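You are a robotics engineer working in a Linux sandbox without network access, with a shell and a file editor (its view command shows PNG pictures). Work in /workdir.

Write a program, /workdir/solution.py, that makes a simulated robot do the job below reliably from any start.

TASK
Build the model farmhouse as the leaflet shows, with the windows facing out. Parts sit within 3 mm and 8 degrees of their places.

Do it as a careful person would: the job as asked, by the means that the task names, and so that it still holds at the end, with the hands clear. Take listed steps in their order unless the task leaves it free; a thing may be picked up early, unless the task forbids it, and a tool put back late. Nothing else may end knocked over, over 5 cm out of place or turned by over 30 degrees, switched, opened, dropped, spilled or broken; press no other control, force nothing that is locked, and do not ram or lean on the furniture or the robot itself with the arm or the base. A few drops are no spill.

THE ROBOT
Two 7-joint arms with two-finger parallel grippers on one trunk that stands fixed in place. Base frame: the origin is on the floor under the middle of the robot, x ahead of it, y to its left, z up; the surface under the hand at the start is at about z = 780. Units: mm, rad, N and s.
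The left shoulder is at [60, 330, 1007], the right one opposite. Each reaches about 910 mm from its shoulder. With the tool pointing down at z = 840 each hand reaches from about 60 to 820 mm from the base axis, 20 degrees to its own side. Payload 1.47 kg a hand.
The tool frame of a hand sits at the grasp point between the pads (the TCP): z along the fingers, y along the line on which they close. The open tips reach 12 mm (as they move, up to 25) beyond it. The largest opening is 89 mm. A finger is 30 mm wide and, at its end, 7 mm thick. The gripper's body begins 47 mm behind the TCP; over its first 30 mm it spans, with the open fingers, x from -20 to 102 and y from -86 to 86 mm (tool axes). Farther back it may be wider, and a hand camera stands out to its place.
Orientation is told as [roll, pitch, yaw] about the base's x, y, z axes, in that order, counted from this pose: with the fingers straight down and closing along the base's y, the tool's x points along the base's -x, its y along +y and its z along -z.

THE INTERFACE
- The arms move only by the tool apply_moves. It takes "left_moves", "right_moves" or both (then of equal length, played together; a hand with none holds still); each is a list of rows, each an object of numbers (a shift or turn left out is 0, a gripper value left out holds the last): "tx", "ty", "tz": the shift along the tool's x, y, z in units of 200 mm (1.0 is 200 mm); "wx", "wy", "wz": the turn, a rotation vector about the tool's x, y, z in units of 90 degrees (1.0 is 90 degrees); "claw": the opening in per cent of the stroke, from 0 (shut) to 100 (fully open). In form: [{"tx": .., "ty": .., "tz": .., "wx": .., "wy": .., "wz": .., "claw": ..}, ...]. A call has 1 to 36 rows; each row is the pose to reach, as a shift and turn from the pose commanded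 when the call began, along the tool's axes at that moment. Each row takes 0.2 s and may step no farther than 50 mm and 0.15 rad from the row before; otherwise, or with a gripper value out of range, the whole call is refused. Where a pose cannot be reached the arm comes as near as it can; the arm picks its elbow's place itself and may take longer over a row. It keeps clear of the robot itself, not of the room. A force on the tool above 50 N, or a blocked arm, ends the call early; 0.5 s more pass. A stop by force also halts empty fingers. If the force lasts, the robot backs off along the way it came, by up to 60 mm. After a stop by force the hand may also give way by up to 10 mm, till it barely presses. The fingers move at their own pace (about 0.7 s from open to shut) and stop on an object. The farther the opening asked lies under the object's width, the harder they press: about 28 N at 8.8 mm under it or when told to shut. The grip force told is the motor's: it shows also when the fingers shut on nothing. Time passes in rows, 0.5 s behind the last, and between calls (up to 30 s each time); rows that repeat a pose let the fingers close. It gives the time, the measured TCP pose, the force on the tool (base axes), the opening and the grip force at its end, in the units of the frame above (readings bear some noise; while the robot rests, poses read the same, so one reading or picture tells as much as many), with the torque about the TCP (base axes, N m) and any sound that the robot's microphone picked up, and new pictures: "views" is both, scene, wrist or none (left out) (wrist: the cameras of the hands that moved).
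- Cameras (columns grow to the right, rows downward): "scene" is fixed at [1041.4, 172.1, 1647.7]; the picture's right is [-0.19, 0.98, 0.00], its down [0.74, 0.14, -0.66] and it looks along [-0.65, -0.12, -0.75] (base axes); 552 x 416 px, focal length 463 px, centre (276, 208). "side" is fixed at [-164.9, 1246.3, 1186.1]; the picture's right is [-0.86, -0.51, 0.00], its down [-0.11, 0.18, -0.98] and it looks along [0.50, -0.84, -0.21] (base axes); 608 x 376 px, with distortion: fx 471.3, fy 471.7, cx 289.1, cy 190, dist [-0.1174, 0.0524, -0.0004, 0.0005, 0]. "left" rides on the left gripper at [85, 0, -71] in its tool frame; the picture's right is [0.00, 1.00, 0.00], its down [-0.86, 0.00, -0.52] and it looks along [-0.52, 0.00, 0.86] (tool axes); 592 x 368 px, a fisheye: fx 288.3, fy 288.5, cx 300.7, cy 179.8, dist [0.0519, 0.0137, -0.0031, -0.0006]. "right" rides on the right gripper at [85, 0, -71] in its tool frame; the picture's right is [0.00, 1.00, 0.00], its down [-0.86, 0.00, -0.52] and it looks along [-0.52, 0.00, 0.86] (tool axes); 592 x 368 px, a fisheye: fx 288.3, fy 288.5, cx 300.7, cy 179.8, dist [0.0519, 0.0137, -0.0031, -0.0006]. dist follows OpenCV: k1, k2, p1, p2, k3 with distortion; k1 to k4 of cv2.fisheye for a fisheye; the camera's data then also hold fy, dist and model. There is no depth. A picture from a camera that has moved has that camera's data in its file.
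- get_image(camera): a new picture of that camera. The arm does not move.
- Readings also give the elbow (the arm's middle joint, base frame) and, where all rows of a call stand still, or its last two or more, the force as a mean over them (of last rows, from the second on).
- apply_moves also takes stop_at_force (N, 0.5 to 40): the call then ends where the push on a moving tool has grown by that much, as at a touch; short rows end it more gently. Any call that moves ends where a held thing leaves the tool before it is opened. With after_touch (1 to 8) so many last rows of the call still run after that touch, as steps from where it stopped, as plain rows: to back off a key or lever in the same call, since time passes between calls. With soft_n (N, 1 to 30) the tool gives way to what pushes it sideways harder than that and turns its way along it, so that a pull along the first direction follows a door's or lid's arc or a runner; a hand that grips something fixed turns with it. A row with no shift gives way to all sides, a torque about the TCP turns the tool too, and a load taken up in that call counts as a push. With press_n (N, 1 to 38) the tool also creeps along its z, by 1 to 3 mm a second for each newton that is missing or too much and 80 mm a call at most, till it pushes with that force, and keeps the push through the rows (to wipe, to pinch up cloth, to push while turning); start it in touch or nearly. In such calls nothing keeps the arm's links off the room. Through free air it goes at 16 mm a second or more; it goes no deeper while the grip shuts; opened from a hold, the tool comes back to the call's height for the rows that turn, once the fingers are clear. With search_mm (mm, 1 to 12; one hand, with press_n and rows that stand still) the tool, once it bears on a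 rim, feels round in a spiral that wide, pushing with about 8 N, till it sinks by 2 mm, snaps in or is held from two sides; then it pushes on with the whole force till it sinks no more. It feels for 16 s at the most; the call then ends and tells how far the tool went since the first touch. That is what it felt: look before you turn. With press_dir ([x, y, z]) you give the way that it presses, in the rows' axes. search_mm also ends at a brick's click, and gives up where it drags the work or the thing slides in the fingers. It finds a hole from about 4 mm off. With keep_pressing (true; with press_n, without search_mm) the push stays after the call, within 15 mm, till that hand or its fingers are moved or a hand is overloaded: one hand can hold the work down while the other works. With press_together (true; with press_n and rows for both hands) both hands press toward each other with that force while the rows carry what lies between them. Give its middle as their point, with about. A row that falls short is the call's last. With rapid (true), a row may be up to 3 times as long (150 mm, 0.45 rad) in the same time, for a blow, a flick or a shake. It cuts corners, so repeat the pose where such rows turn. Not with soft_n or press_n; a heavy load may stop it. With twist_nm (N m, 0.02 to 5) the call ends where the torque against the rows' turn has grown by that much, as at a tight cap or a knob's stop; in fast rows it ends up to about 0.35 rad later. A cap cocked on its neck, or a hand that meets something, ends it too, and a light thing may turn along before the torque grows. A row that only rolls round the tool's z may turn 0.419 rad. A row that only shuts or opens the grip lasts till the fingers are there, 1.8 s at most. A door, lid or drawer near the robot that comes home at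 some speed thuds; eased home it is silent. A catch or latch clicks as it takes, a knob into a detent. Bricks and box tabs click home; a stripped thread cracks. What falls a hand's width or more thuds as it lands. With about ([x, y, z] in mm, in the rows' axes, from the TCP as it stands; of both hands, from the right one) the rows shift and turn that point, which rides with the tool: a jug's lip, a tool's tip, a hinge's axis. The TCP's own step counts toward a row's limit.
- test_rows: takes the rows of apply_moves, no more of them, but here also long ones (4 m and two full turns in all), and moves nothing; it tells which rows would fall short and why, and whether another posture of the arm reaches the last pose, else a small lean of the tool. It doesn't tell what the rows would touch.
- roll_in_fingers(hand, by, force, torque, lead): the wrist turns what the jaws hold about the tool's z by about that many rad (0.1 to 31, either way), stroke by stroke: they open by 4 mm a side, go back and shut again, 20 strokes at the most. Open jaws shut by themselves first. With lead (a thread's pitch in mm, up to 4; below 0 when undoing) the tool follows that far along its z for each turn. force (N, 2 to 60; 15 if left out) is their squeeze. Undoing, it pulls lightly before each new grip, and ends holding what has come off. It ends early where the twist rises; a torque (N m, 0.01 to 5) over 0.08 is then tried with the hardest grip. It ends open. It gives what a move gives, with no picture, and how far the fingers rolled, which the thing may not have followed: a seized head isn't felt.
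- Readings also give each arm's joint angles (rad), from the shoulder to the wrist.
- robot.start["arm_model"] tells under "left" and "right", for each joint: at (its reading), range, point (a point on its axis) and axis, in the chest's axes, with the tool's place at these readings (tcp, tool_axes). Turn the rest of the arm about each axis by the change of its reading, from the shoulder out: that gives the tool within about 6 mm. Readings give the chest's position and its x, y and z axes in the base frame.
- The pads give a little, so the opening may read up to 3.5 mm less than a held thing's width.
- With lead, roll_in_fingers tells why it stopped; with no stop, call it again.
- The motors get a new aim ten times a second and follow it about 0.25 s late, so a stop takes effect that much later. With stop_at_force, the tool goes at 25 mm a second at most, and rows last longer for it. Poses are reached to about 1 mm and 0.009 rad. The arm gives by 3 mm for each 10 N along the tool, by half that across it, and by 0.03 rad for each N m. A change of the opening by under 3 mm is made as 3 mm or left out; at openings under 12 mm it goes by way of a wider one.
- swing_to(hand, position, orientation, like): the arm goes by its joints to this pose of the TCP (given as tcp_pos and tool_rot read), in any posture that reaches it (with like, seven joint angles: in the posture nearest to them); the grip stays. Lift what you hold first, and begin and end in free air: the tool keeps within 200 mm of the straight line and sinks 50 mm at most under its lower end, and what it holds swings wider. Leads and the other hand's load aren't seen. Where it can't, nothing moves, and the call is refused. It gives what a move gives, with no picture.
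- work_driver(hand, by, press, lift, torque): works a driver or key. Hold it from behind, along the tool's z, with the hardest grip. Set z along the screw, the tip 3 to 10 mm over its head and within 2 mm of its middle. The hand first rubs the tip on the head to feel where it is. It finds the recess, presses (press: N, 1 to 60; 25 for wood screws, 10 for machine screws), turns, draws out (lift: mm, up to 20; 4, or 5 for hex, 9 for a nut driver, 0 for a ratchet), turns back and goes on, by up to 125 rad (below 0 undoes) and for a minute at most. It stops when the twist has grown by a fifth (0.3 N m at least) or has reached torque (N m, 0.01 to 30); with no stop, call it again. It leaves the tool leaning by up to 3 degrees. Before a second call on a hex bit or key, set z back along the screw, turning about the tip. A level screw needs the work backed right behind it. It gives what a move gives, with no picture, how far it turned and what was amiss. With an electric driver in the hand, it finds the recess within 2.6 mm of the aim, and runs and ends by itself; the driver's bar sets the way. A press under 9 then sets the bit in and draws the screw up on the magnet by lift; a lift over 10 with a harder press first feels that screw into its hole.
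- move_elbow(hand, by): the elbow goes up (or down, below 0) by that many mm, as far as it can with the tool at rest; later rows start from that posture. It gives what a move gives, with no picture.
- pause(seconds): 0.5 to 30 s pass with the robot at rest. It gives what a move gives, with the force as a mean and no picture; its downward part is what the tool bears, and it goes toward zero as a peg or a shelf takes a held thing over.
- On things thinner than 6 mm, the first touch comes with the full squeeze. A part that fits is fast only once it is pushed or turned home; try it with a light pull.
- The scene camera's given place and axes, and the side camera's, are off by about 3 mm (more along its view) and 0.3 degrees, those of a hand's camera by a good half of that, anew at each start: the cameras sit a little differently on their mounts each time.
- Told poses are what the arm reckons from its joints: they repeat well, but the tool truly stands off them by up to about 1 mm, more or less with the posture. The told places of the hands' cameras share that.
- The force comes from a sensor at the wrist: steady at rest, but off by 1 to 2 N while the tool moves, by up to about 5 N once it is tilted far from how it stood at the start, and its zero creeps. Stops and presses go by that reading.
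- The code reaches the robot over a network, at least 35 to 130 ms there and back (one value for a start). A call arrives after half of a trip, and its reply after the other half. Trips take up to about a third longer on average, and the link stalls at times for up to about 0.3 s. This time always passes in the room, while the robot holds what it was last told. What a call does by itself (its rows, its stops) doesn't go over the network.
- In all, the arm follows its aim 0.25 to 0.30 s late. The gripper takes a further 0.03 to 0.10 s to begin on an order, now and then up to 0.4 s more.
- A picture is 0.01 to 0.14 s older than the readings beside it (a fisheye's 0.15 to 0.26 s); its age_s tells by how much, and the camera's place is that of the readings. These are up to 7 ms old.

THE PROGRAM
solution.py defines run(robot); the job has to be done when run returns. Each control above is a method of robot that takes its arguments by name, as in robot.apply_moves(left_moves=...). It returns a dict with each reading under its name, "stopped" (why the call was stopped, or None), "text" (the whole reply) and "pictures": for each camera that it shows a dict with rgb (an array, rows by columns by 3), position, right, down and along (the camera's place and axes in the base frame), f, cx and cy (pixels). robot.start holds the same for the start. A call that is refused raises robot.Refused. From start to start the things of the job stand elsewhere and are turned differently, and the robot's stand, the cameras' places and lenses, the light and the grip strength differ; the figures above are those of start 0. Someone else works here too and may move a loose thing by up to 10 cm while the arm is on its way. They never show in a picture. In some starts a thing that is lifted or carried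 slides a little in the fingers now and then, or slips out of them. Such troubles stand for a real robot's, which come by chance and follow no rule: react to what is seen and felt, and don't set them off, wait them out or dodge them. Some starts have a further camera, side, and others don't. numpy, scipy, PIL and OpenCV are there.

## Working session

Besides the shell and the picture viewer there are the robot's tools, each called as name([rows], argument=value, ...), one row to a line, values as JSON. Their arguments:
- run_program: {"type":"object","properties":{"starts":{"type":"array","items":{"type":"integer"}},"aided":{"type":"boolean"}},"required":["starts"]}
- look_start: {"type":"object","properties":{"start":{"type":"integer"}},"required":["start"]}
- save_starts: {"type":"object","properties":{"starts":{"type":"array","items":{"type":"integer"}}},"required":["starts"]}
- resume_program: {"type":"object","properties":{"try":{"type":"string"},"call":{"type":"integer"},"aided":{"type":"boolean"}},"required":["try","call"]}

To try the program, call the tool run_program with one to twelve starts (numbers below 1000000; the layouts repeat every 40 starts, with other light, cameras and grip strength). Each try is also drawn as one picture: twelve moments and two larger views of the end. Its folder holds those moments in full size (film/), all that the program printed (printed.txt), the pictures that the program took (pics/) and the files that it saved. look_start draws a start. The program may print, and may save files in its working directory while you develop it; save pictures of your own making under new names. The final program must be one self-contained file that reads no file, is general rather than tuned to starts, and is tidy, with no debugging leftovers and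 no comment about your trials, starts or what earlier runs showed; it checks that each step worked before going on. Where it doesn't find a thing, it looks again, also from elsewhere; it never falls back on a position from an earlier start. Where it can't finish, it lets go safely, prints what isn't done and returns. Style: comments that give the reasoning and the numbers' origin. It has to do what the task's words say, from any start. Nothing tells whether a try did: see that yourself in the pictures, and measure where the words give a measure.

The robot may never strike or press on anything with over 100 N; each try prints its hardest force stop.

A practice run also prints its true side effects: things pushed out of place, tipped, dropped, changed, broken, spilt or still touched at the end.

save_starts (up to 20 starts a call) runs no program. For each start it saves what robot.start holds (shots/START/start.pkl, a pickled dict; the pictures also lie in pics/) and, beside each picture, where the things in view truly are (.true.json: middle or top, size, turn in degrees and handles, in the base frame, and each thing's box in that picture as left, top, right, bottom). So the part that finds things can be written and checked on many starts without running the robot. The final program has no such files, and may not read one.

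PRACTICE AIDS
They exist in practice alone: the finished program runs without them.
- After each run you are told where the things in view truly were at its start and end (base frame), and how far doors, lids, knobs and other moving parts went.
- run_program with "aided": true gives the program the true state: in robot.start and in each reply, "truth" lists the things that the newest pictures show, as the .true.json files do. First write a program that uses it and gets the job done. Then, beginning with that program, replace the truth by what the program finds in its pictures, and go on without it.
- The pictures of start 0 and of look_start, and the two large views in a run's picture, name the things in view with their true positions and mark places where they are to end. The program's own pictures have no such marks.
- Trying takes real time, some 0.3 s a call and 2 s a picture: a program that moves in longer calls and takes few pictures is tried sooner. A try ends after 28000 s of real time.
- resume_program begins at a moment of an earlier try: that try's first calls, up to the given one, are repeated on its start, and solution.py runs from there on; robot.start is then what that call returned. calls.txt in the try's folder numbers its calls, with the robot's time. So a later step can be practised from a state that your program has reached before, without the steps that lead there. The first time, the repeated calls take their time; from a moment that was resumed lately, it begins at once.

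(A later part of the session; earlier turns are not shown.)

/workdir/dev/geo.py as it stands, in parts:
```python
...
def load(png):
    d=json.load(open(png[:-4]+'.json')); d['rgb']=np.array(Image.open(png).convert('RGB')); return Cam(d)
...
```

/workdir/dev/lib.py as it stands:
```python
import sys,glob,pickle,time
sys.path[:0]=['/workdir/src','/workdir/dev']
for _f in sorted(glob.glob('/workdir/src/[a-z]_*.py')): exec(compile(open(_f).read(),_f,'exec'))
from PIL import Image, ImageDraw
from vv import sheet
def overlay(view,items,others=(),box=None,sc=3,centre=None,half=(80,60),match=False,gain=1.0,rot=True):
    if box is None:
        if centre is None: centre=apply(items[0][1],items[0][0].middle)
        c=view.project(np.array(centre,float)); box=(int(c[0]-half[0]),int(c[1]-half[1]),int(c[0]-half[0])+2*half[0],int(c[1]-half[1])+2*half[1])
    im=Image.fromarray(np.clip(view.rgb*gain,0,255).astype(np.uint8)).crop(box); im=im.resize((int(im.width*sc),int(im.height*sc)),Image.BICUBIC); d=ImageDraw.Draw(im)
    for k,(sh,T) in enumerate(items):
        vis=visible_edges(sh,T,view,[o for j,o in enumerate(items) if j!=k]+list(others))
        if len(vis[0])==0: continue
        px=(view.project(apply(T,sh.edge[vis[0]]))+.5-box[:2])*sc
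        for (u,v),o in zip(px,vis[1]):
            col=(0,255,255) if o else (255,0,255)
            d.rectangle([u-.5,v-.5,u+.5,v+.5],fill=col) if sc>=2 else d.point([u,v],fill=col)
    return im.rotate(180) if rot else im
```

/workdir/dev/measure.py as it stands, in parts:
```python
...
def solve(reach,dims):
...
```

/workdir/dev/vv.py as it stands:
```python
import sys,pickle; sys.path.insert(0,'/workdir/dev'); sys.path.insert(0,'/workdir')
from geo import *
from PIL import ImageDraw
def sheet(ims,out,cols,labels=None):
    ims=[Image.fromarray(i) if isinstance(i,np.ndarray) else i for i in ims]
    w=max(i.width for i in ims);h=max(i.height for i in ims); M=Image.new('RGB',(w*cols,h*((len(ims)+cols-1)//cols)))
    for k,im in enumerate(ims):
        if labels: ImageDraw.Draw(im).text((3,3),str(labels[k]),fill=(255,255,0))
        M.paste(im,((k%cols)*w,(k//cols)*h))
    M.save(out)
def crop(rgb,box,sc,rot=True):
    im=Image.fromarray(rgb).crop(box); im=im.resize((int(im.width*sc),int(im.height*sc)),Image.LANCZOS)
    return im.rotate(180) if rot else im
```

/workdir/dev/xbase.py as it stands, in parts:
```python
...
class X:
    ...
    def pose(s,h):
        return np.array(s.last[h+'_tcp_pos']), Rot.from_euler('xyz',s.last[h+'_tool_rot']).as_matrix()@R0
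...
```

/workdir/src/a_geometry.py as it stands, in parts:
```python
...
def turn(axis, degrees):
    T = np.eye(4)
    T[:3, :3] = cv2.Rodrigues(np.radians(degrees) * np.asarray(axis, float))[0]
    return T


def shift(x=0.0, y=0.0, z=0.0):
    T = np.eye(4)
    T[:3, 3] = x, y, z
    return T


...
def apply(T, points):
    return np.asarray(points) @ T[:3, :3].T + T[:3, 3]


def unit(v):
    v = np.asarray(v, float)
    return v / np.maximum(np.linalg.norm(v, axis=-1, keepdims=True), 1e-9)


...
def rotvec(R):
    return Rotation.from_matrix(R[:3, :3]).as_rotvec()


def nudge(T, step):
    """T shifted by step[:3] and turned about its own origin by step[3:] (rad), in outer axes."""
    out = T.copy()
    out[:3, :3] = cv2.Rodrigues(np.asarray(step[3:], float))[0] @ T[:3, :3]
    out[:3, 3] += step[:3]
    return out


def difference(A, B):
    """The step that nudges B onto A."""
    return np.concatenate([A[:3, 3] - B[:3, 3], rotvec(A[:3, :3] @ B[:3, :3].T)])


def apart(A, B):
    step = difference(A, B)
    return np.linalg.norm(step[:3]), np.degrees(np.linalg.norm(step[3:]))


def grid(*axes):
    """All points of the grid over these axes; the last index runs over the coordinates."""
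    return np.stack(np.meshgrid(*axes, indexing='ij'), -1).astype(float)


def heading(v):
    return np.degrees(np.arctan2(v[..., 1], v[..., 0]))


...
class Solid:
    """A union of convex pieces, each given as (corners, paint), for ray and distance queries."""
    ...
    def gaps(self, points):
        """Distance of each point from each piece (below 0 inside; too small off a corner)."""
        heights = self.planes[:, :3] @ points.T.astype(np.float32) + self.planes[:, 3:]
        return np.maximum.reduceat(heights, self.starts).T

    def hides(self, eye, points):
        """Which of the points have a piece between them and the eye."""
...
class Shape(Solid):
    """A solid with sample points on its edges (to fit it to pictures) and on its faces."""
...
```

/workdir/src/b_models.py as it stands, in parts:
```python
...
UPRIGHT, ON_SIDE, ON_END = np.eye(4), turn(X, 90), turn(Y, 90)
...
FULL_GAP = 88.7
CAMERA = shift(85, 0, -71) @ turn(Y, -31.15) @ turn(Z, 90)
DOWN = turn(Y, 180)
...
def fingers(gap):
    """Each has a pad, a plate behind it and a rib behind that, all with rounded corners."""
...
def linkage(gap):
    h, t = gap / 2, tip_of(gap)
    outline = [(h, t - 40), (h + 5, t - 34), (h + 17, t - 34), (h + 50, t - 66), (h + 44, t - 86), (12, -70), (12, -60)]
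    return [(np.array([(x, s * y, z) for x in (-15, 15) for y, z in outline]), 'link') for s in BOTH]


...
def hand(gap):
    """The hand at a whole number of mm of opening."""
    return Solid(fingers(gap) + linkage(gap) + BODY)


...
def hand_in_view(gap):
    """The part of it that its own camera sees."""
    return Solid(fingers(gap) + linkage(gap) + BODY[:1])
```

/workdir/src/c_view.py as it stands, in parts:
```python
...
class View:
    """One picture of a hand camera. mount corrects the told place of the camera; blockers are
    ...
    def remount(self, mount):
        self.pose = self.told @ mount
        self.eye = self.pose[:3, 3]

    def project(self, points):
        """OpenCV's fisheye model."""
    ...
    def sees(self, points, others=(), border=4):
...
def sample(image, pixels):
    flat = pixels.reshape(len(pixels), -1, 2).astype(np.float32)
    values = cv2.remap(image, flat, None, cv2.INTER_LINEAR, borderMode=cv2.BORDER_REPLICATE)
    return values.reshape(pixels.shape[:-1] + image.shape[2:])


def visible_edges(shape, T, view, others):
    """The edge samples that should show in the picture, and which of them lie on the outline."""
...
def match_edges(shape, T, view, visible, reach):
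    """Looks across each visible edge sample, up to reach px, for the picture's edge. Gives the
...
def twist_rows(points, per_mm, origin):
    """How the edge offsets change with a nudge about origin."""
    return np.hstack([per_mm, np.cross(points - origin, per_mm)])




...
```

View /workdir/pics/m1.png

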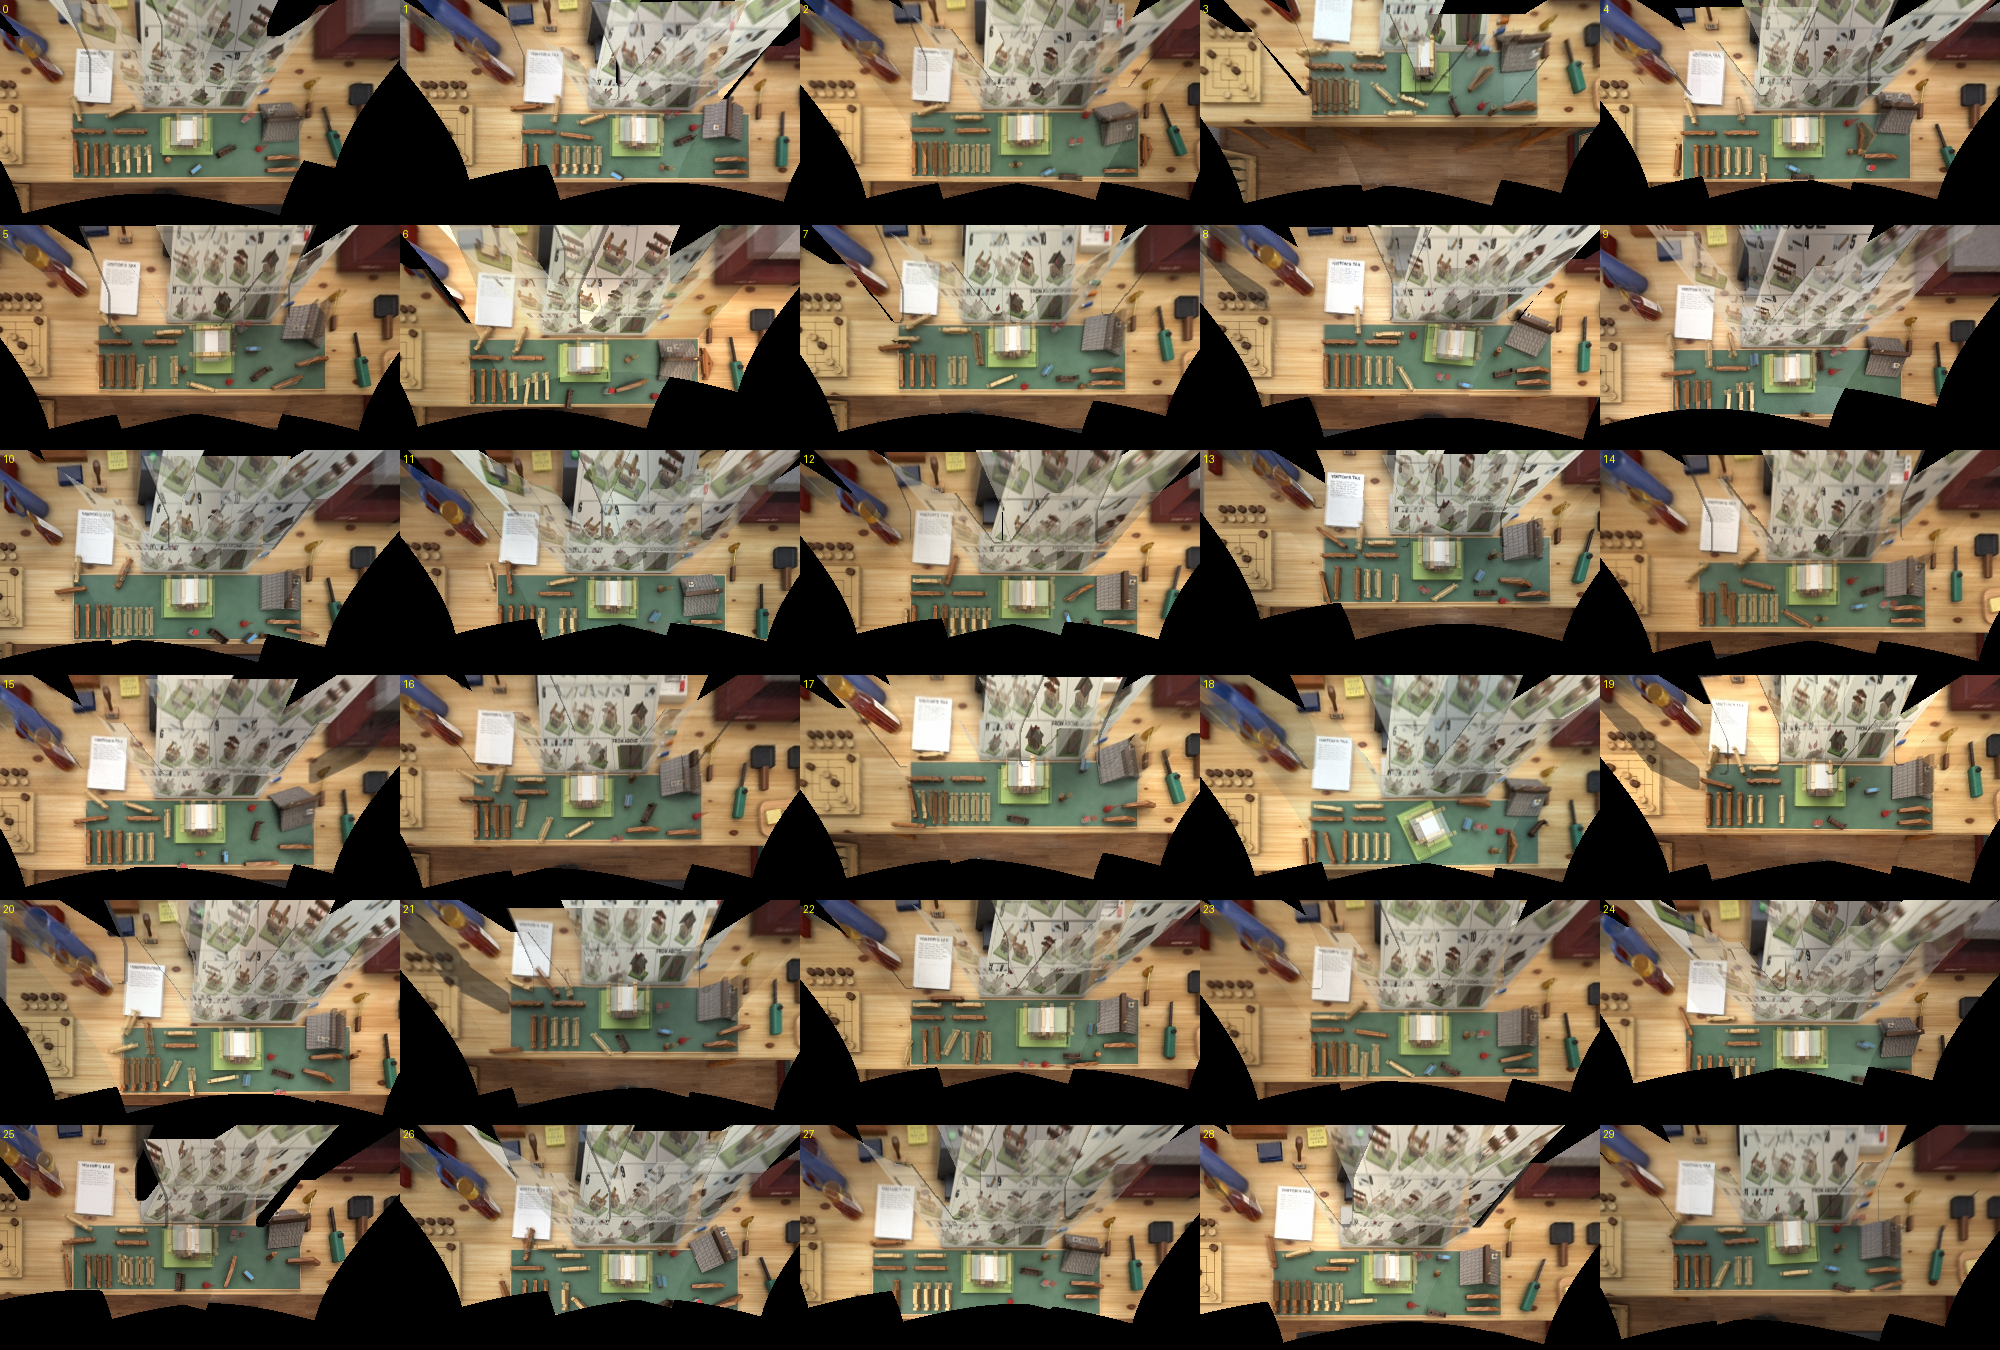

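```bash
cd /workdir; cat >> src/c_view.py <<'EOF'


def fit(body, T, views, others, spread, reaches=(8, 5, 3, 2, 2), frame=None):
    """Moves a rigid body, a list of (shape, pose in the body), from T till its edges lie on those
    in the pictures. spread is how far T may be off: three shifts and three turns, along the axes
    of frame (by default the base's axes, through the body's middle)."""
    frame = shift(*apply(T @ body[0][1], body[0][0].middle)) if frame is None else frame
    stiffness = 1 / np.concatenate([spread[:3], np.radians(spread[3:])]) ** 2
    axes, held, moved = np.kron(np.eye(2), frame[:3, :3]), inv(frame) @ T, np.zeros(6)
    for count, reach in enumerate(reaches):
        placed = [(shape, T @ local) for shape, local in body]
        if count % 3 == 0:
            visible = [[visible_edges(*item, view, [*others, *placed[:k], *placed[k + 1:]]) for view in views]
                       for k, item in enumerate(placed)]
        normal, pull = np.diag(stiffness), -stiffness * moved
        for item, by_view in zip(placed, visible):
            for view, edges in zip(views, by_view):
                if len(edges[0]):
                    points, per_mm, offset, weight = match_edges(*item, view, edges, reach)
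                    weight = weight / (1 + (offset / (0.35 * reach)) ** 2)
                    rows = twist_rows(points, per_mm, frame[:3, 3] + axes[:3, :3] @ moved[:3]) @ axes
                    normal += rows.T @ (rows * weight[:, None])
                    pull += rows.T @ (weight * offset)
        moved += np.linalg.solve(normal, pull)
        T = nudge(frame, axes @ moved) @ held
    return T


def calibrate(picture, gap):
    """The camera's true place on its mount, from where its picture shows the fingers' outline."""
    view, both = View(picture), Shape(fingers(gap), 1.5)
    view.told, links = CAMERA, Solid(linkage(gap))
    # The mount is off by about 1 mm across the view, 1.7 mm along it, and 0.1 degrees.
    stiffness, moved = 1 / np.array([1, 1, 1.7, 0.002, 0.002, 0.002]) ** 2, np.zeros(6)
    for reach in (7, 5, 4, 3, 2, 2, 1.5, 1.5):
        view.remount(nudge(UPRIGHT, moved))
        index, outline, _ = visible_edges(both, UPRIGHT, view, [(links, UPRIGHT)])
        behind = both.edge[index] + 0.6 * both.edge_out[index]
        behind += 60 * unit(behind - view.eye)
        keep = outline & ~both.hides(view.eye, behind) & ~links.hides(view.eye, behind)
        points, per_mm, offset, weight = match_edges(both, UPRIGHT, view, (index[keep], True, False), reach)
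        weight = 4 * weight / (1 + (offset / (0.35 * reach)) ** 2)
        rows = -twist_rows(points, per_mm, view.eye) @ np.kron(np.eye(2), CAMERA[:3, :3])
        moved += np.linalg.solve(rows.T @ (rows * weight[:, None]) + np.diag(stiffness),
                                 rows.T @ (weight * offset) - stiffness * moved)
    return nudge(UPRIGHT, moved)
EOF
cat > src/d_arm.py <<'EOF'


# ----------------------------------------------------------------------------------------------
# The arms.
# ----------------------------------------------------------------------------------------------
class Trouble(Exception):
    """A step did not go as it should."""


def between(A, B, share, extra_turns=0):
    """The poses at these shares of the way: the tool's z swings over directly while the tool
    rolls about it, the short way round unless extra turns are asked for."""
    axis = np.cross(A[:3, 2], B[:3, 2])
    swing = np.degrees(np.arctan2(np.linalg.norm(axis), A[:3, 2] @ B[:3, 2]))
    roll = heading((inv(turn(unit(axis), swing) @ A) @ B)[:3, 0]) + 360 * extra_turns
    poses = np.array([turn(unit(axis), s * swing) @ A @ turn(Z, s * roll) for s in share])
    poses[:, :3, 3] = A[:3, 3] + np.outer(share, B[:3, 3] - A[:3, 3])
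    return poses, swing, roll


def line(A, B, step=45, extra_turns=0):
    """Poses from A to B, at most step mm and 8 degrees apart (a row may take 50 mm and 8.6)."""
    _, swing, roll = between(A, B, [1], extra_turns)
    count = int(max(apart(A, B)[0] / step, np.hypot(swing, roll) / 8)) + 1
    return between(A, B, np.arange(1, count + 1) / count, extra_turns)[0]


class Arm:
    # From robot.start['arm_model']: shoulder to elbow to wrist, and from there aside and along to the TCP.
    UPPER, FORE, ASIDE, ALONG = 297.7, 351.2, 76, 247

    def __init__(self, robot, name):
        self.robot, self.name, self.side = robot, name, 1 if name == 'left' else -1
        self.shoulder = np.array([60, 330 * self.side, 1007.0])
        self.load = self.grip = None
        self.read(robot.start)
        self.mount = calibrate(robot.start['pictures'][name], self.gap)

    def read(self, reply):
        self.pose = shift(*reply[f'{self.name}_tcp_pos'])
        self.pose[:3, :3] = Rotation.from_euler('xyz', reply[f'{self.name}_tool_rot']).as_matrix() @ DOWN[:3, :3]
        self.gap = reply[f'{self.name}_finger_gap']
        self.roll = np.degrees(reply[f'{self.name}_joint angles'][6])
        self.force = np.array(reply[f'{self.name}_wrist_force'])
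        return reply

    def posture(self, poses):
        """An estimate for each tool pose, with the elbow up and a little outward: the reach to
        spare, the wrist's bend, the last joint's angle, and the places of wrist and elbow."""
        x, z = poses[..., :3, 0], poses[..., :3, 2]
        flange = poses[..., :3, 3] - self.ALONG * z
        forearm, lean = flange - self.shoulder, np.array([0, 0.3 * self.side, 1])
        for _ in range(4):
            outward = unit(forearm - dot(forearm, z)[..., None] * z)
            wrist = flange - self.ASIDE * outward
            span, way = np.linalg.norm(wrist - self.shoulder, axis=-1, keepdims=True), unit(wrist - self.shoulder)
            up = unit(lean - dot(lean, way)[..., None] * way)
            along = (span ** 2 + self.UPPER ** 2 - self.FORE ** 2) / (2 * span)
            elbow = self.shoulder + along * way + np.sqrt(np.maximum(self.UPPER ** 2 - along ** 2, 0)) * up
            # The elbow is cranked: the forearm's axis runs 12.7 degrees below the line to the wrist.
            forearm = unit(wrist - elbow)
            forearm += np.tan(np.radians(12.7)) * np.cross(np.cross(up, way), forearm)
        bend = np.degrees(np.arccos(dot(unit(forearm), z)))
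        roll = -self.side * np.degrees(np.arctan2(dot(np.cross(outward, x), z), dot(outward, x)))
        return self.UPPER + self.FORE - span[..., 0], bend, roll, wrist, elbow

    def strain(self, poses):
        """0 for an easy pose, 1 or more for one that is out of reach or too near a limit: the arm
        stretched or folded, the wrist straight, or the last joint near its end at 175 degrees."""
        spare, bend, roll, _, _ = self.posture(poses)
        return np.max([1 - (spare - 6) / 50, (spare - 340) / 60, 1 - (bend - 12) / 25, (np.abs(roll) - 135) / 30,
                       np.zeros_like(spare)], axis=0)

    def rows(self, poses, gap=None):
        rows, last = [], np.zeros(3)
        for T in inv(self.pose) @ np.asarray(poses):
            w = rotvec(T)
            last = min(w, w - 2 * np.pi * unit(w), key=lambda v: np.linalg.norm(v - last))
            rows.append(dict(zip(('tx', 'ty', 'tz', 'wx', 'wy', 'wz'), map(float, [*T[:3, 3] / 200, *last / (np.pi / 2)]))))
            if gap is not None:
                rows[-1]['claw'] = float(np.clip(100 * gap / FULL_GAP, 0, 100))
        return {f'{self.name}_moves': rows}

    def can_follow(self, poses):
        """The robot's own word on it: it also knows its joints' ranges, its trunk and the other arm."""
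        picked = np.unique(np.linspace(0, len(poses) - 1, 36).round().astype(int))
        try:
            return 'every row is in reach' in self.robot.test_rows(**self.rows(np.asarray(poses)[picked]))['text']
        except self.robot.Refused:
            return False

    def follow(self, poses, gap=None, **options):
        """Goes through the poses, one row each. Tells why it stopped, or None."""
        for first in range(0, len(poses), 36):
            part = poses[first:first + 36]
            if apart(self.pose, part[0])[0] > 49.5 or apart(self.pose, part[0])[1] > 8.55:
                return 'fell short'
            stopped = self.read(self.robot.apply_moves(**self.rows(part, gap), **options))['stopped']
            if stopped:
                return stopped
        return None

    def set_gap(self, gap):
        self.follow([self.pose] * 2, gap)

    def view(self, picture):
        view = View(picture, self.mount)
        view.told = self.pose @ CAMERA
        view.remount(self.mount)
        view.blockers = [(hand_in_view(round(self.gap)), self.pose)]
        return view

    def take_view(self):
        return self.view(self.read(self.robot.get_image(camera=self.name))['pictures'][self.name])
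EOF
sed -i 's/^UPSIDE_DOWN = turn(Y, 180)/DOWN = turn(Y, 180)/' src/b_models.py
cat > /tmp/t4.py <<'EOF'
import sys,time; sys.path.insert(0,'/workdir/dev')
from lib import *
class R: pass
for s in (0,1,6,9,25,28):
    r=R(); r.start=pickle.load(open(f'shots/{s}/start.pkl','rb'))
    for h in('left','right'):
        t=time.time(); a=Arm(r,h); t=time.time()-t
        sp,b,ro,w,e=a.posture(a.pose); print(s,h,np.round([sp,b,ro]),np.degrees(r.start[h+'_joint angles'])[[5,6]].round(),e.round(),r.start[h+'_elbow'],(difference(a.mount,np.eye(4))*[1,1,1,57,57,57]).round(2),round(t,2),a.strain(a.pose).round(2))
EOF
python /tmp/t4.py
```

```text
0 left [ 206.   97. -140.] [  98. -138.] [   8.  455. 1272.] [19.0, 467.1, 1267.9] [ 1.33 -1.31 -0.59  0.05  0.04  0.04] 0.05 0.16
0 right [  80.   90. -140.] [  89. -145.] [ 179. -313. 1280.] [163.9, -295.1, 1283.8] [ 0.89 -0.88 -1.04  0.04  0.01 -0.01] 0.06 0.17
1 left [ 175.   79. -140.] [  78. -149.] [ 109.  379. 1296.] [80.0, 337.0, 1304.1] [ 0.88  0.37 -0.6   0.01  0.07  0.06] 0.05 0.16
1 right [ 239.   88. -153.] [  94. -139.] [ -12. -445. 1272.] [38.0, -515.0, 1239.0] [ 0.91  0.19 -0.6   0.04  0.02 -0.04] 0.05 0.6
6 left [ 238.   90. -154.] [  89. -158.] [ -19.  447. 1269.] [-28.0, 427.9, 1274.2] [-3.   -0.13 -0.35  0.06  0.03  0.09] 0.05 0.63
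6 right [  81.   90. -141.] [  88. -148.] [ 178. -317. 1280.] [158.0, -289.1, 1285.0] [ 1.41 -1.1   0.41  0.02  0.03 -0.06] 0.05 0.2
9 left [ 232.   91. -167.] [ 107. -141.] [ -43.  431. 1267.] [41.0, 566.9, 1186.0] [-0.16  0.3   2.75  0.09 -0.01  0.09] 0.05 1.06
9 right [  78.   94. -134.] [  92. -141.] [ 161. -308. 1286.] [137.1, -281.0, 1290.0] [ 0.58 -0.17  0.45  0.04  0.12  0.16] 0.05 0.0
25 left [162.  89. 176.] [ 86. 157.] [  28.  413. 1291.] [54.0, 305.0, 1303.8] [-0.12 -0.1  -2.42 -0.01  0.03  0.03] 0.05 1.36
25 right [ 185.   77. -129.] [  76. -140.] [ 107. -365. 1299.] [64.0, -321.9, 1305.2] [ 1.7  -0.46 -3.48  0.    0.05  0.1 ] 0.05 0.0
28 left [ 207.   89. -173.] [ 87. 158.] [ -13.  421. 1281.] [9.9, 247.1, 1287.7] [-1.14  0.91  1.36 -0.    0.02  0.1 ] 0.05 1.26
28 right [ 152.   93. -123.] [  92. -133.] [  82. -383. 1299.] [33.9, -347.0, 1303.0] [ 0.75  2.08  1.77  0.05  0.1  -0.02] 0.04 0.0
```

```bash
cd /workdir; cat > src/e_scene.py <<'EOF'


# ----------------------------------------------------------------------------------------------
# What stands where, and how to get about without touching it.
# ----------------------------------------------------------------------------------------------
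class Part:
    def __init__(self, kind, pose):
        self.kind, self.pose = kind, pose

    @property
    def middle(self):
        return apply(self.pose, self.kind.shape.middle)


def find_board(views):
    """The place and heading at which a rectangle of the mat's size covers the most green."""
    cell, best = 4, (-np.inf, None)
    points = grid(np.arange(0, 1200, cell), np.arange(-1000, 1000, cell), MAT_Z)[:, :, 0]
    green = np.zeros(points.shape[:2], np.float32)
    for view in views:
        r, g, b = np.moveaxis(sample(view.smooth, view.project(points)), -1, 0)
        seen = view.sees(points.reshape(-1, 3)).reshape(green.shape)
        green += seen * np.where((g > 1.1 * r) & (g > b), 1, -0.5)
    for yaw in range(-20, 21):
        inside = apply(turn(Z, -yaw), grid(np.arange(-75, 76), np.arange(-130, 131), 0)[:, :, 0] * cell)
        mat = (np.abs(inside[..., :2]) <= BOARD.pieces[1][0].max(0)[:2]).all(-1)
        cover = cv2.filter2D(green, -1, (mat / mat.sum()).astype(np.float32), borderType=cv2.BORDER_CONSTANT)
        if cover.max() > best[0]:
            best = cover.max(), shift(*points.reshape(-1, 3)[cover.argmax()]) @ turn(Z, yaw)
    return best[1] if best[0] > 0.15 else None


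def clearances(solid, T, points, limit=30):
    """How far each piece of the solid, put at T, is from the nearest of the points."""
    local = apply(inv(T), points)
    near = local[((local > solid.low - limit) & (local < solid.high + limit)).all(1)]
    return solid.gaps(near).min(0, initial=limit)


class Scene:
    def __init__(self, board):
        self.board, self.parts = board, []
        # The leaflet stands just behind the board and leans back.
        self.leaflet = board @ shift(154, -36, TABLE_Z + 2 - MAT_Z) @ turn(Y, 23)

    def solids(self, *without):
        return [(LEAFLET, self.leaflet), *((p.kind.shape, p.pose) for p in self.parts if p not in without)]

    def obstacles(self, *without):
        """Points on everything but the flat ground, 5 mm apart or less on the parts."""
        return np.vstack([apply(self.board, BOARD.edge),
                          *(apply(T, np.vstack([shape.edge, shape.face[::2]])) for shape, T in self.solids(*without))])

    def ground(self, points):
        on_board = (np.abs(apply(inv(self.board), points)[..., :2]) <= BOARD.high[:2]).all(-1)
        return np.where(on_board, MAT_Z, TABLE_Z)

    def room(self, arm, T, gap, points):
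        """The least distance of the hand at T, its forearm and its load from anything."""
        moving = [(hand(round(gap)), T)] + ([(arm.load.kind.shape, T @ arm.grip)] if arm.load else [])
        _, _, _, wrist, elbow = arm.posture(T)
        tall = points[points[:, 2] > min(wrist[2], elbow[2]) - 90]
        share = np.clip((tall - wrist) @ (elbow - wrist) / arm.FORE ** 2, 0, 1)
        forearm = np.linalg.norm(tall - wrist - share[:, None] * (elbow - wrist), axis=1).min(initial=200) - 60
        return min(forearm, *(min(clearances(solid, at, points).min(), apply(at, solid.corners)[:, 2].min() - MAT_Z)
                              for solid, at in moving))

    def route(self, arm, goal, gap):
        """The lowest of a few ways to the goal that stays within reach and clear of everything."""
        start, points, gap = arm.pose, self.obstacles(arm.load), max(gap, arm.gap)
        ends = [max(self.room(arm, T, gap, points), 0) for T in (start, goal)]

        def clear(poses):
            # The arm cuts corners, so the room asked for grows to 25 mm away from the two ends.
            for T in poses[np.argsort(np.arange(len(poses)) % 5, kind='stable')]:
                need = min(25, *(0.8 * room + 0.2 * (apart(T, end)[0] + apart(T, end)[1]) - 2
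                                 for room, end in zip(ends, (start, goal))))
                if self.room(arm, T, gap, points) < need:
                    return False
            return True

        for lift, back in sorted(itertools.product((None, 0, 30, 70, 120, 180), (0, 80, 180)),
                                 key=lambda way: (-20 if way[0] is None else way[0]) + way[1]):
            vias = [start.copy(), goal.copy()]
            for via in vias:
                via[2, 3] = via[2, 3] if lift is None else max(start[2, 3], goal[2, 3]) + lift
                via[:2, 3] += back * unit(arm.shoulder[:2] + [150, 0] - via[:2, 3])
            # The last joint cannot turn round and round: take the way that does not pass its end.
            for extra in (0, -1, 1):
                middle = line(*vias, extra_turns=extra)
                if np.abs(np.diff([arm.roll, *arm.posture(middle)[2]])).max() < 120:
                    break
            legs = [line(start, vias[0]), middle, line(vias[1], goal)]
            poses = np.concatenate([leg for leg, begin in zip(legs, (start, *vias)) if sum(apart(begin, leg[-1])) > 0.5] or legs[2:])
            spare, bend = arm.posture(poses)[:2]
            if (spare.min() > min(5, spare[0] - 1) and spare.max() < max(420, spare[0] + 1) and bend.min() > min(8, bend[0] - 1)
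                    and clear(poses) and arm.can_follow(poses)):
                return poses
        return None

    def travel(self, arm, goal, gap=None):
        """Takes the hand to the goal. False if there is no way there."""
        poses = self.route(arm, goal, arm.gap if gap is None else gap)
        if poses is None:
            return False
        stopped = arm.follow(poses, gap)
        if stopped:
            raise Trouble(f'the {arm.name} arm was stopped on its way ({stopped})')
        return True

    def look(self, arm, eye, target):
        """A picture of the target from the eye's place, with the hand turned as is handiest; or None."""
        poses = np.array([turn(Z, yaw) @ turn(Y, pitch) @ DOWN for yaw in range(0, 360, 30) for pitch in (0, 13, 26)])
        cameras = poses @ CAMERA
        poses[:, :3, 3] = eye - cameras[:, :3, 3]
        # The fingers stand in the picture's lower part, so the target belongs above its middle.
        aside = np.degrees(np.arccos(cameras[:, :3, :3] @ unit([0, -0.12, 1]) @ unit(target - eye)))
        strain, roll = arm.strain(poses), arm.posture(poses)[2]
        points = self.obstacles(arm.load)
        ranked = [k for k in np.argsort((aside / 12) ** 2 + np.abs(roll - arm.roll) / 60 + 2 * strain) if strain[k] < 1 and aside[k] < 30]
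        roomy = (poses[k] for k in ranked if self.room(arm, poses[k], arm.gap, points) > 20)
        if any(self.travel(arm, T) for T in itertools.islice(roomy, 3)):
            return arm.take_view()
        return None
EOF
cat > /tmp/t5.py <<'EOF'
import sys,time; sys.path.insert(0,'/workdir/dev')
from lib import *
class R: pass
ims=[]
for s in range(30):
    r=R(); r.start=pickle.load(open(f'shots/{s}/start.pkl','rb'))
    arms=[Arm(r,h) for h in('left','right')]; views=[a.view(r.start['pictures'][a.name]) for a in arms]
    t=time.time(); B=find_board(views); t=time.time()-t
    sc=Scene(B); B2=fit([(BOARD,UPRIGHT)],B,views,[(LEAFLET,sc.leaflet)],[5,5,.5,.1,.1,1],(4,3,2,2))
    sc=Scene(B2); Lf=fit([(LEAFLET,UPRIGHT)],sc.leaflet,views,[],[20,30,.5,.1,1,3],(16,12,8,5,3,2),frame=shift(*sc.leaflet[:3,3]))
    print(s,B[:3,3],heading(B[:3,0]).round(1),B2[:3,3].round(1),heading(B2[:3,0]).round(1),(difference(Lf,sc.leaflet)*[1,1,1,57,57,57]).round(1),round(t,2))
    if s in(1,3,6,8,13,20,25,28,29): ims.append(overlay(views[s%2],[(BOARD,B2),(LEAFLET,Lf)],box=(0,0,592,368),sc=1.1))
sheet(ims,'pics/m1.png',3)
a=turn(Y,26)@DOWN@CAMERA; print(a[:3,2])
EOF
python /tmp/t5.py
```

```text
0 [416.  60. 789.] 1.0 [416.6  56.9 788.4] 0.4 [-1.1 -7.6 -0.2  0.1  1.1 -0.3] 0.64
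1 [ 412. -140.  789.] -1.0 [ 412.  -141.4  789. ] -0.8 [ 1.4 14.1 -0.6  0.   1.6 -0.1] 0.59
2 [ 416. -104.  789.] -1.0 [ 416.6 -101.3  788.7] -0.9 [-2.5  0.8 -0.1 -0.1  0.5  0.8] 0.59
3 [664. -92. 789.] 1.0 [665.3 -95.1 788.5] 0.7 [ 5.  -0.1  0.  -0.  -0.   1.9] 0.63
4 [412.   8. 789.] 1.0 [411.2   8.2 788.4] 0.6 [-3.1 -6.5  0.   0.   0.8 -0.5] 0.56
5 [464. -52. 789.] -1.0 [464.9 -49.3 788.8] -0.7 [ 1.9  0.1  0.3 -0.1 -1.1  2.2] 0.57
6 [408.  60. 789.] 1.0 [408.4  60.6 788.6] 0.8 [-1.6 -7.2 -0.1 -0.   1.  -1.1] 0.64
7 [468. -48. 789.] 1.0 [467.8 -49.  788.7] 0.8 [-0.2  7.  -0.2  0.   0.8  1.6] 0.61
8 [ 468. -152.  789.] -1.0 [ 469.1 -149.6  788.4] -0.6 [-6.5  1.7  0.1  0.  -0.7  1.3] 0.59
9 [364.  48. 789.] -1.0 [365.1  49.4 789.2] -0.7 [-7.   6.5  0.3  0.   2.8  0.8] 0.58
10 [368.  48. 789.] -1.0 [369.4  49.5 788.6] -0.3 [-10.4   2.7   0.1   0.1   0.8   0.8] 0.62
11 [368. -52. 789.] 1.0 [368.5 -50.4 788.3] 0.4 [-6.3  4.2 -0.3 -0.   1.8  1.4] 0.59
12 [364. -96. 789.] 0.0 [362.9 -94.9 789.1] -0.1 [-3.8 -4.2 -0.1  0.   1.3  1.2] 0.61
13 [ 516. -152.  789.] 1.0 [ 517.9 -151.3  787.8] 0.6 [-6.5 10.3 -0.3  0.   1.4 -0.7] 0.6
14 [416. -60. 789.] -1.0 [416.3 -56.6 788.3] -0.6 [-7.5  8.7 -0.2  0.   1.6  0.6] 0.62
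15 [368.   0. 789.] -1.0 [368.5   1.8 788.5] -0.6 [-9.1  3.1 -0.5  0.1  1.5  0.9] 0.72
16 [468.  56. 789.] 1.0 [468.4  50.8 788.1] 0.7 [-2.1 -0.2 -0.1  0.   1.2  1.7] 0.62
17 [ 516. -100.  789.] -1.0 [516.8 -99.2 788.4] -0.6 [-6.7  0.4  0.1 -0.  -0.9  2.7] 0.58
18 [ 364. -100.  789.] -1.0 [364.3 -98.  789.1] -0.8 [-1.8 -7.6 -0.3  0.1  1.9  2.1] 0.67
19 [508. -88. 789.] -1.0 [509.5 -82.6 788.1] -1.1 [ 0.1 -8.7 -0.3  0.   1.3  1. ] 0.61
20 [ 360. -156.  789.] 1.0 [ 360.1 -154.2  789.3] 0.5 [-2.9  4.2 -0.3  0.1  1.8 -0.5] 0.62
21 [ 516. -104.  789.] -1.0 [ 516.4 -100.6  788.5] -0.7 [-1.4 -2.9  0.2 -0.  -0.4  2.7] 0.63
22 [ 468. -100.  789.] -1.0 [468.6 -99.9 789.1] -0.5 [-8.9  7.4 -0.  -0.1  0.9  0.1] 0.56
23 [ 416. -100.  789.] -1.0 [416.8 -99.5 788.8] -0.8 [-7.2  4.9 -0.1  0.1  1.2  1. ] 0.58
24 [368.   4. 789.] 1.0 [3.688e+02 1.000e-01 7.883e+02] 0.6 [-4.2 -0.5 -0.1  0.   1.4  0.9] 0.56
25 [464.  52. 789.] -1.0 [465.5  50.2 789.2] -0.7 [-6.8 -1.3  0.2 -0.   0.7  0.7] 0.55
26 [ 364. -100.  789.] -1.0 [ 365.9 -100.4  788.6] -0.6 [-0.3 -1.4  0.2 -0.  -3.6  0.9] 0.52
27 [364.  52. 789.] -1.0 [365.7  50.3 788.8] -0.7 [-7.5  3.6  0.   0.1  0.4  0.8] 0.67
28 [368.  48. 789.] 1.0 [367.9  50.  788.1] 0.5 [-6.3  8.8 -0.5  0.   2.2 -0.6] 0.67
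29 [468.  56. 789.] 1.0 [468.8  52.8 788.6] 1.0 [-2.5 -3.3 -0.1  0.   1.   1.4] 0.63
[ 0.08976347  0.         -0.99596311]
```

View /workdir/pics/m1.png

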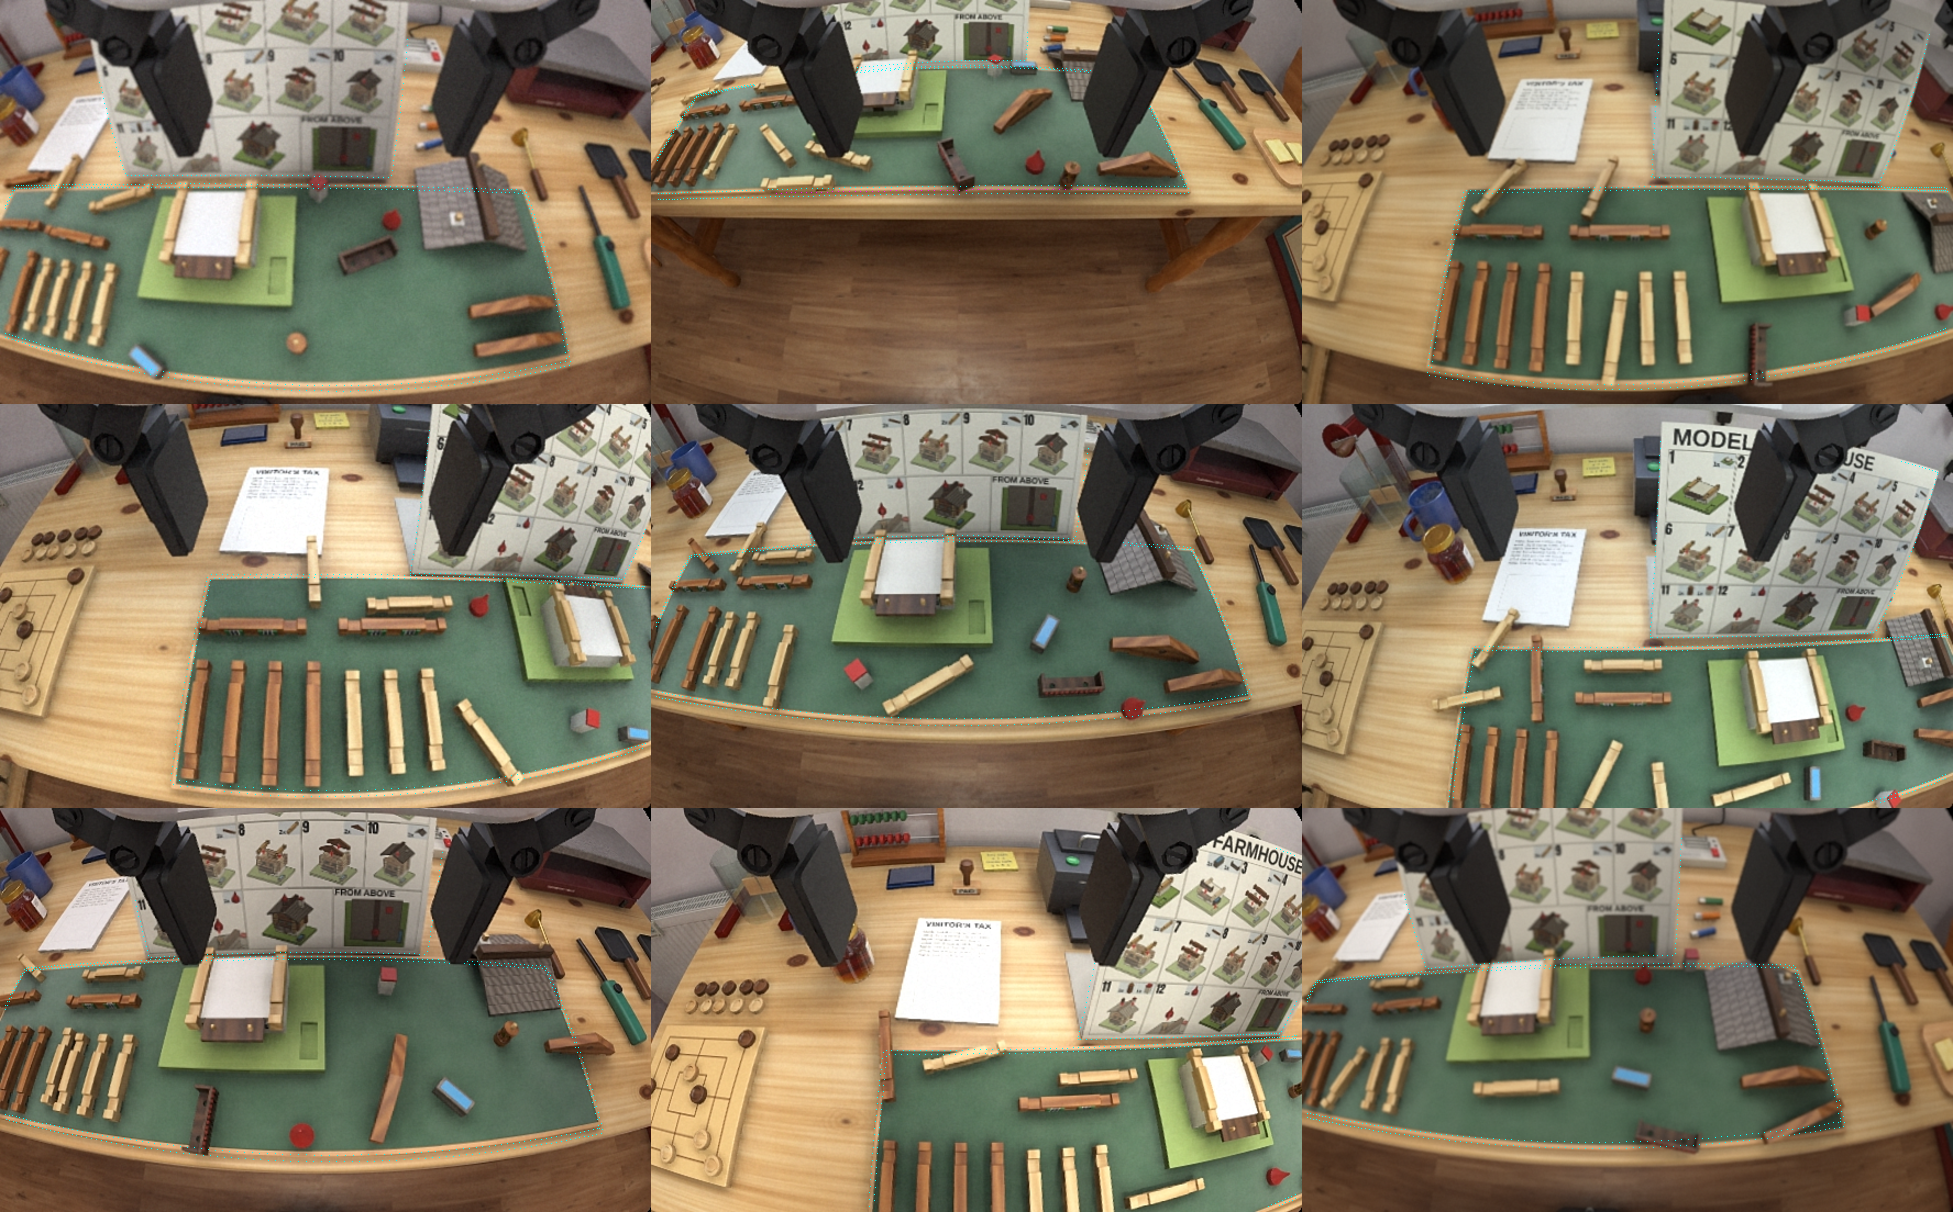

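```bash
cd /workdir; cat > solution.py <<'EOF'
import sys; sys.path.insert(0,'/workdir/dev')
from lib import *
def run(robot):
    t0=time.time()
    arms=[Arm(robot,h) for h in('left','right')]
    sc=Scene(find_board([a.view(robot.start['pictures'][a.name]) for a in arms]))
    log=[]; truth=[]
    get=robot.get_image
    last={}
    def gi(**k):
        r=get(**k); last['r']=r; return r
    robot.get_image=gi
    eyes=[apply(sc.board,[(-85,95)[k%2],y,235]) for k,y in enumerate(np.linspace(-525,525,12))]
    targets=[apply(sc.board,[(-45,75)[k%2],.9*y,0]) for k,y in enumerate(np.linspace(-525,525,12))]
    for a in arms:
        other=arms[a is arms[0]]
        if a is arms[0]: sc.travel(other,shift(330,-400,1080)@turn(Z,-90)@DOWN)
        for e,tg in sorted([(e,t) for e,t in zip(eyes,targets) if e[1]*a.side>0],key=lambda e:abs(e[0][1])):
            v=sc.look(a,e,tg)
            if v is None: print('no view',a.name,e.round()); continue
            r=last['r']; log.append(dict(pic=r['pictures'][a.name],pose=a.pose,gap=a.gap,hand=a.name,mount=a.mount)); truth.append(r.get('truth'))
            log[-1]['q']=(a.posture(a.pose),r[a.name+'_joint angles'],r[a.name+'_elbow'])
    pickle.dump(dict(log=log,truth=truth,board=sc.board),open('survey.pkl','wb'))
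    print('real',round(time.time()-t0),'robot',r['time_s'])
EOF
```

```text
(no output)
```

run_program(starts=[3,11], aided=true)

```text
start 3: the program crashed; ended at 8 s after 5 calls; force stops 0; side effects: none; picture: runs/008_start3/film.png
truly, at the start (base frame, mm): farmhouse base middle [701.0, -100.0, 817.0], turned -90.0 degrees; model balcony middle [568.0, -219.0, 800.0], turned -156.0 degrees; model water trough middle [788.0, -331.0, 798.0], turned -178.0 degrees; long beam middle [612.0, 335.0, 798.0], turned 0.0 degrees; long beam middle [612.0, 294.0, 798.0], turned 0.0 degrees; short beam middle [612.0, 171.0, 798.0], turned 0.0 degrees; short beam middle [588.0, -54.0, 798.0], turned -109.0 degrees; window beam middle [721.0, 285.0, 798.0], turned -90.0 degrees; window beam middle [721.0, 120.0, 798.0], turned -90.0 degrees; short beam middle [616.0, 58.0, 798.0], turned 47.0 degrees; short beam middle [540.0, -5.0, 798.0], turned -89.0 degrees; long beam middle [612.0, 253.0, 798.0], turned 0.0 degrees; long beam middle [612.0, 212.0, 798.0], turned 0.0 degrees; short beam middle [783.0, 336.0, 798.0], turned -80.0 degrees; short beam middle [770.0, 120.0, 798.0], turned -90.0 degrees; model gable middle [565.0, -475.0, 809.0], turned -90.0 degrees
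truly, at the end (base frame, mm): farmhouse base middle [701.0, -100.0, 817.0], turned -90.0 degrees; model balcony middle [568.0, -219.0, 800.0], turned -156.0 degrees; model water trough middle [788.0, -331.0, 798.0], turned -178.0 degrees; long beam middle [612.0, 335.0, 798.0], turned 0.0 degrees; long beam middle [612.0, 294.0, 798.0], turned 0.0 degrees; short beam middle [612.0, 171.0, 798.0], turned 0.0 degrees; short beam middle [588.0, -54.0, 798.0], turned -109.0 degrees; window beam middle [721.0, 285.0, 798.0], turned -90.0 degrees; window beam middle [721.0, 120.0, 798.0], turned -90.0 degrees; short beam middle [616.0, 58.0, 798.0], turned 47.0 degrees; short beam middle [540.0, -5.0, 798.0], turned -89.0 degrees; long beam middle [612.0, 253.0, 798.0], turned 0.0 degrees; long beam middle [612.0, 212.0, 798.0], turned 0.0 degrees; short beam middle [783.0, 336.0, 798.0], turned -80.0 degrees; short beam middle [770.0, 120.0, 798.0], turned -90.0 degrees; model gable middle [565.0, -475.0, 809.0], turned -90.0 degrees
Traceback (most recent call last):
  File "solution.py", line 19, in run
    v=sc.look(a,e,tg)
  File "/workdir/src/e_scene.py", line 123, in look
    return arm.take_view()
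           ~~~~~~~~~~~~~^^
  File "/workdir/src/d_arm.py", line 114, in take_view
    return self.view(self.read(self.robot.get_image(camera=self.name))['pictures'][self.name])
                     ~~~~~~~~~^^^^^^^^^^^^^^^^^^^^^^^^^^^^^^^^^^^^^^^^
  File "/workdir/src/d_arm.py", line 40, in read
    self.pose = shift(*reply[f'{self.name}_tcp_pos'])
                       ~~~~~^^^^^^^^^^^^^^^^^^^^^^^^
KeyError: 'left_tcp_pos'

start 11: the program crashed; ended at 7 s after 5 calls; force stops 0; side effects: none; picture: runs/008_start11/film.png
truly, at the start (base frame, mm): farmhouse base middle [401.0, -50.0, 817.0], turned -90.0 degrees; model balcony middle [278.0, -109.0, 800.0], turned 72.0 degrees; model water trough middle [332.0, -214.0, 798.0], turned -126.0 degrees; long beam middle [312.0, 385.0, 798.0], turned 0.0 degrees; long beam middle [312.0, 344.0, 798.0], turned 0.0 degrees; short beam middle [312.0, 221.0, 798.0], turned 0.0 degrees; short beam middle [241.0, 17.0, 798.0], turned 96.0 degrees; window beam middle [485.0, 351.0, 798.0], turned 6.0 degrees; window beam middle [421.0, 170.0, 798.0], turned -90.0 degrees; short beam middle [312.0, 139.0, 798.0], turned 0.0 degrees; short beam middle [312.0, 98.0, 798.0], turned 0.0 degrees; long beam middle [312.0, 303.0, 798.0], turned 0.0 degrees; long beam middle [312.0, 262.0, 798.0], turned 0.0 degrees; short beam middle [493.0, 429.0, 787.0], turned -169.0 degrees; short beam middle [470.0, 143.0, 798.0], turned 101.0 degrees; model gable middle [252.0, -342.0, 809.0], turned 93.0 degrees
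truly, at the end (base frame, mm): farmhouse base middle [401.0, -50.0, 817.0], turned -90.0 degrees; model balcony middle [278.0, -109.0, 800.0], turned 72.0 degrees; model water trough middle [332.0, -214.0, 798.0], turned -126.0 degrees; long beam middle [312.0, 385.0, 798.0], turned 0.0 degrees; long beam middle [312.0, 344.0, 798.0], turned 0.0 degrees; short beam middle [312.0, 221.0, 798.0], turned 0.0 degrees; short beam middle [241.0, 17.0, 798.0], turned 96.0 degrees; window beam middle [485.0, 351.0, 798.0], turned 6.0 degrees; window beam middle [421.0, 170.0, 798.0], turned -90.0 degrees; short beam middle [312.0, 139.0, 798.0], turned 0.0 degrees; short beam middle [312.0, 98.0, 798.0], turned 0.0 degrees; long beam middle [312.0, 303.0, 798.0], turned 0.0 degrees; long beam middle [312.0, 262.0, 798.0], turned 0.0 degrees; short beam middle [493.0, 429.0, 787.0], turned -169.0 degrees; short beam middle [470.0, 143.0, 798.0], turned 101.0 degrees; model gable middle [252.0, -342.0, 809.0], turned 93.0 degrees
Traceback (most recent call last):
  File "solution.py", line 19, in run
    v=sc.look(a,e,tg)
  File "/workdir/src/e_scene.py", line 123, in look
    return arm.take_view()
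           ~~~~~~~~~~~~~^^
  File "/workdir/src/d_arm.py", line 114, in take_view
    return self.view(self.read(self.robot.get_image(camera=self.name))['pictures'][self.name])
                     ~~~~~~~~~^^^^^^^^^^^^^^^^^^^^^^^^^^^^^^^^^^^^^^^^
  File "/workdir/src/d_arm.py", line 40, in read
    self.pose = shift(*reply[f'{self.name}_tcp_pos'])
                       ~~~~~^^^^^^^^^^^^^^^^^^^^^^^^
KeyError: 'left_tcp_pos'
```

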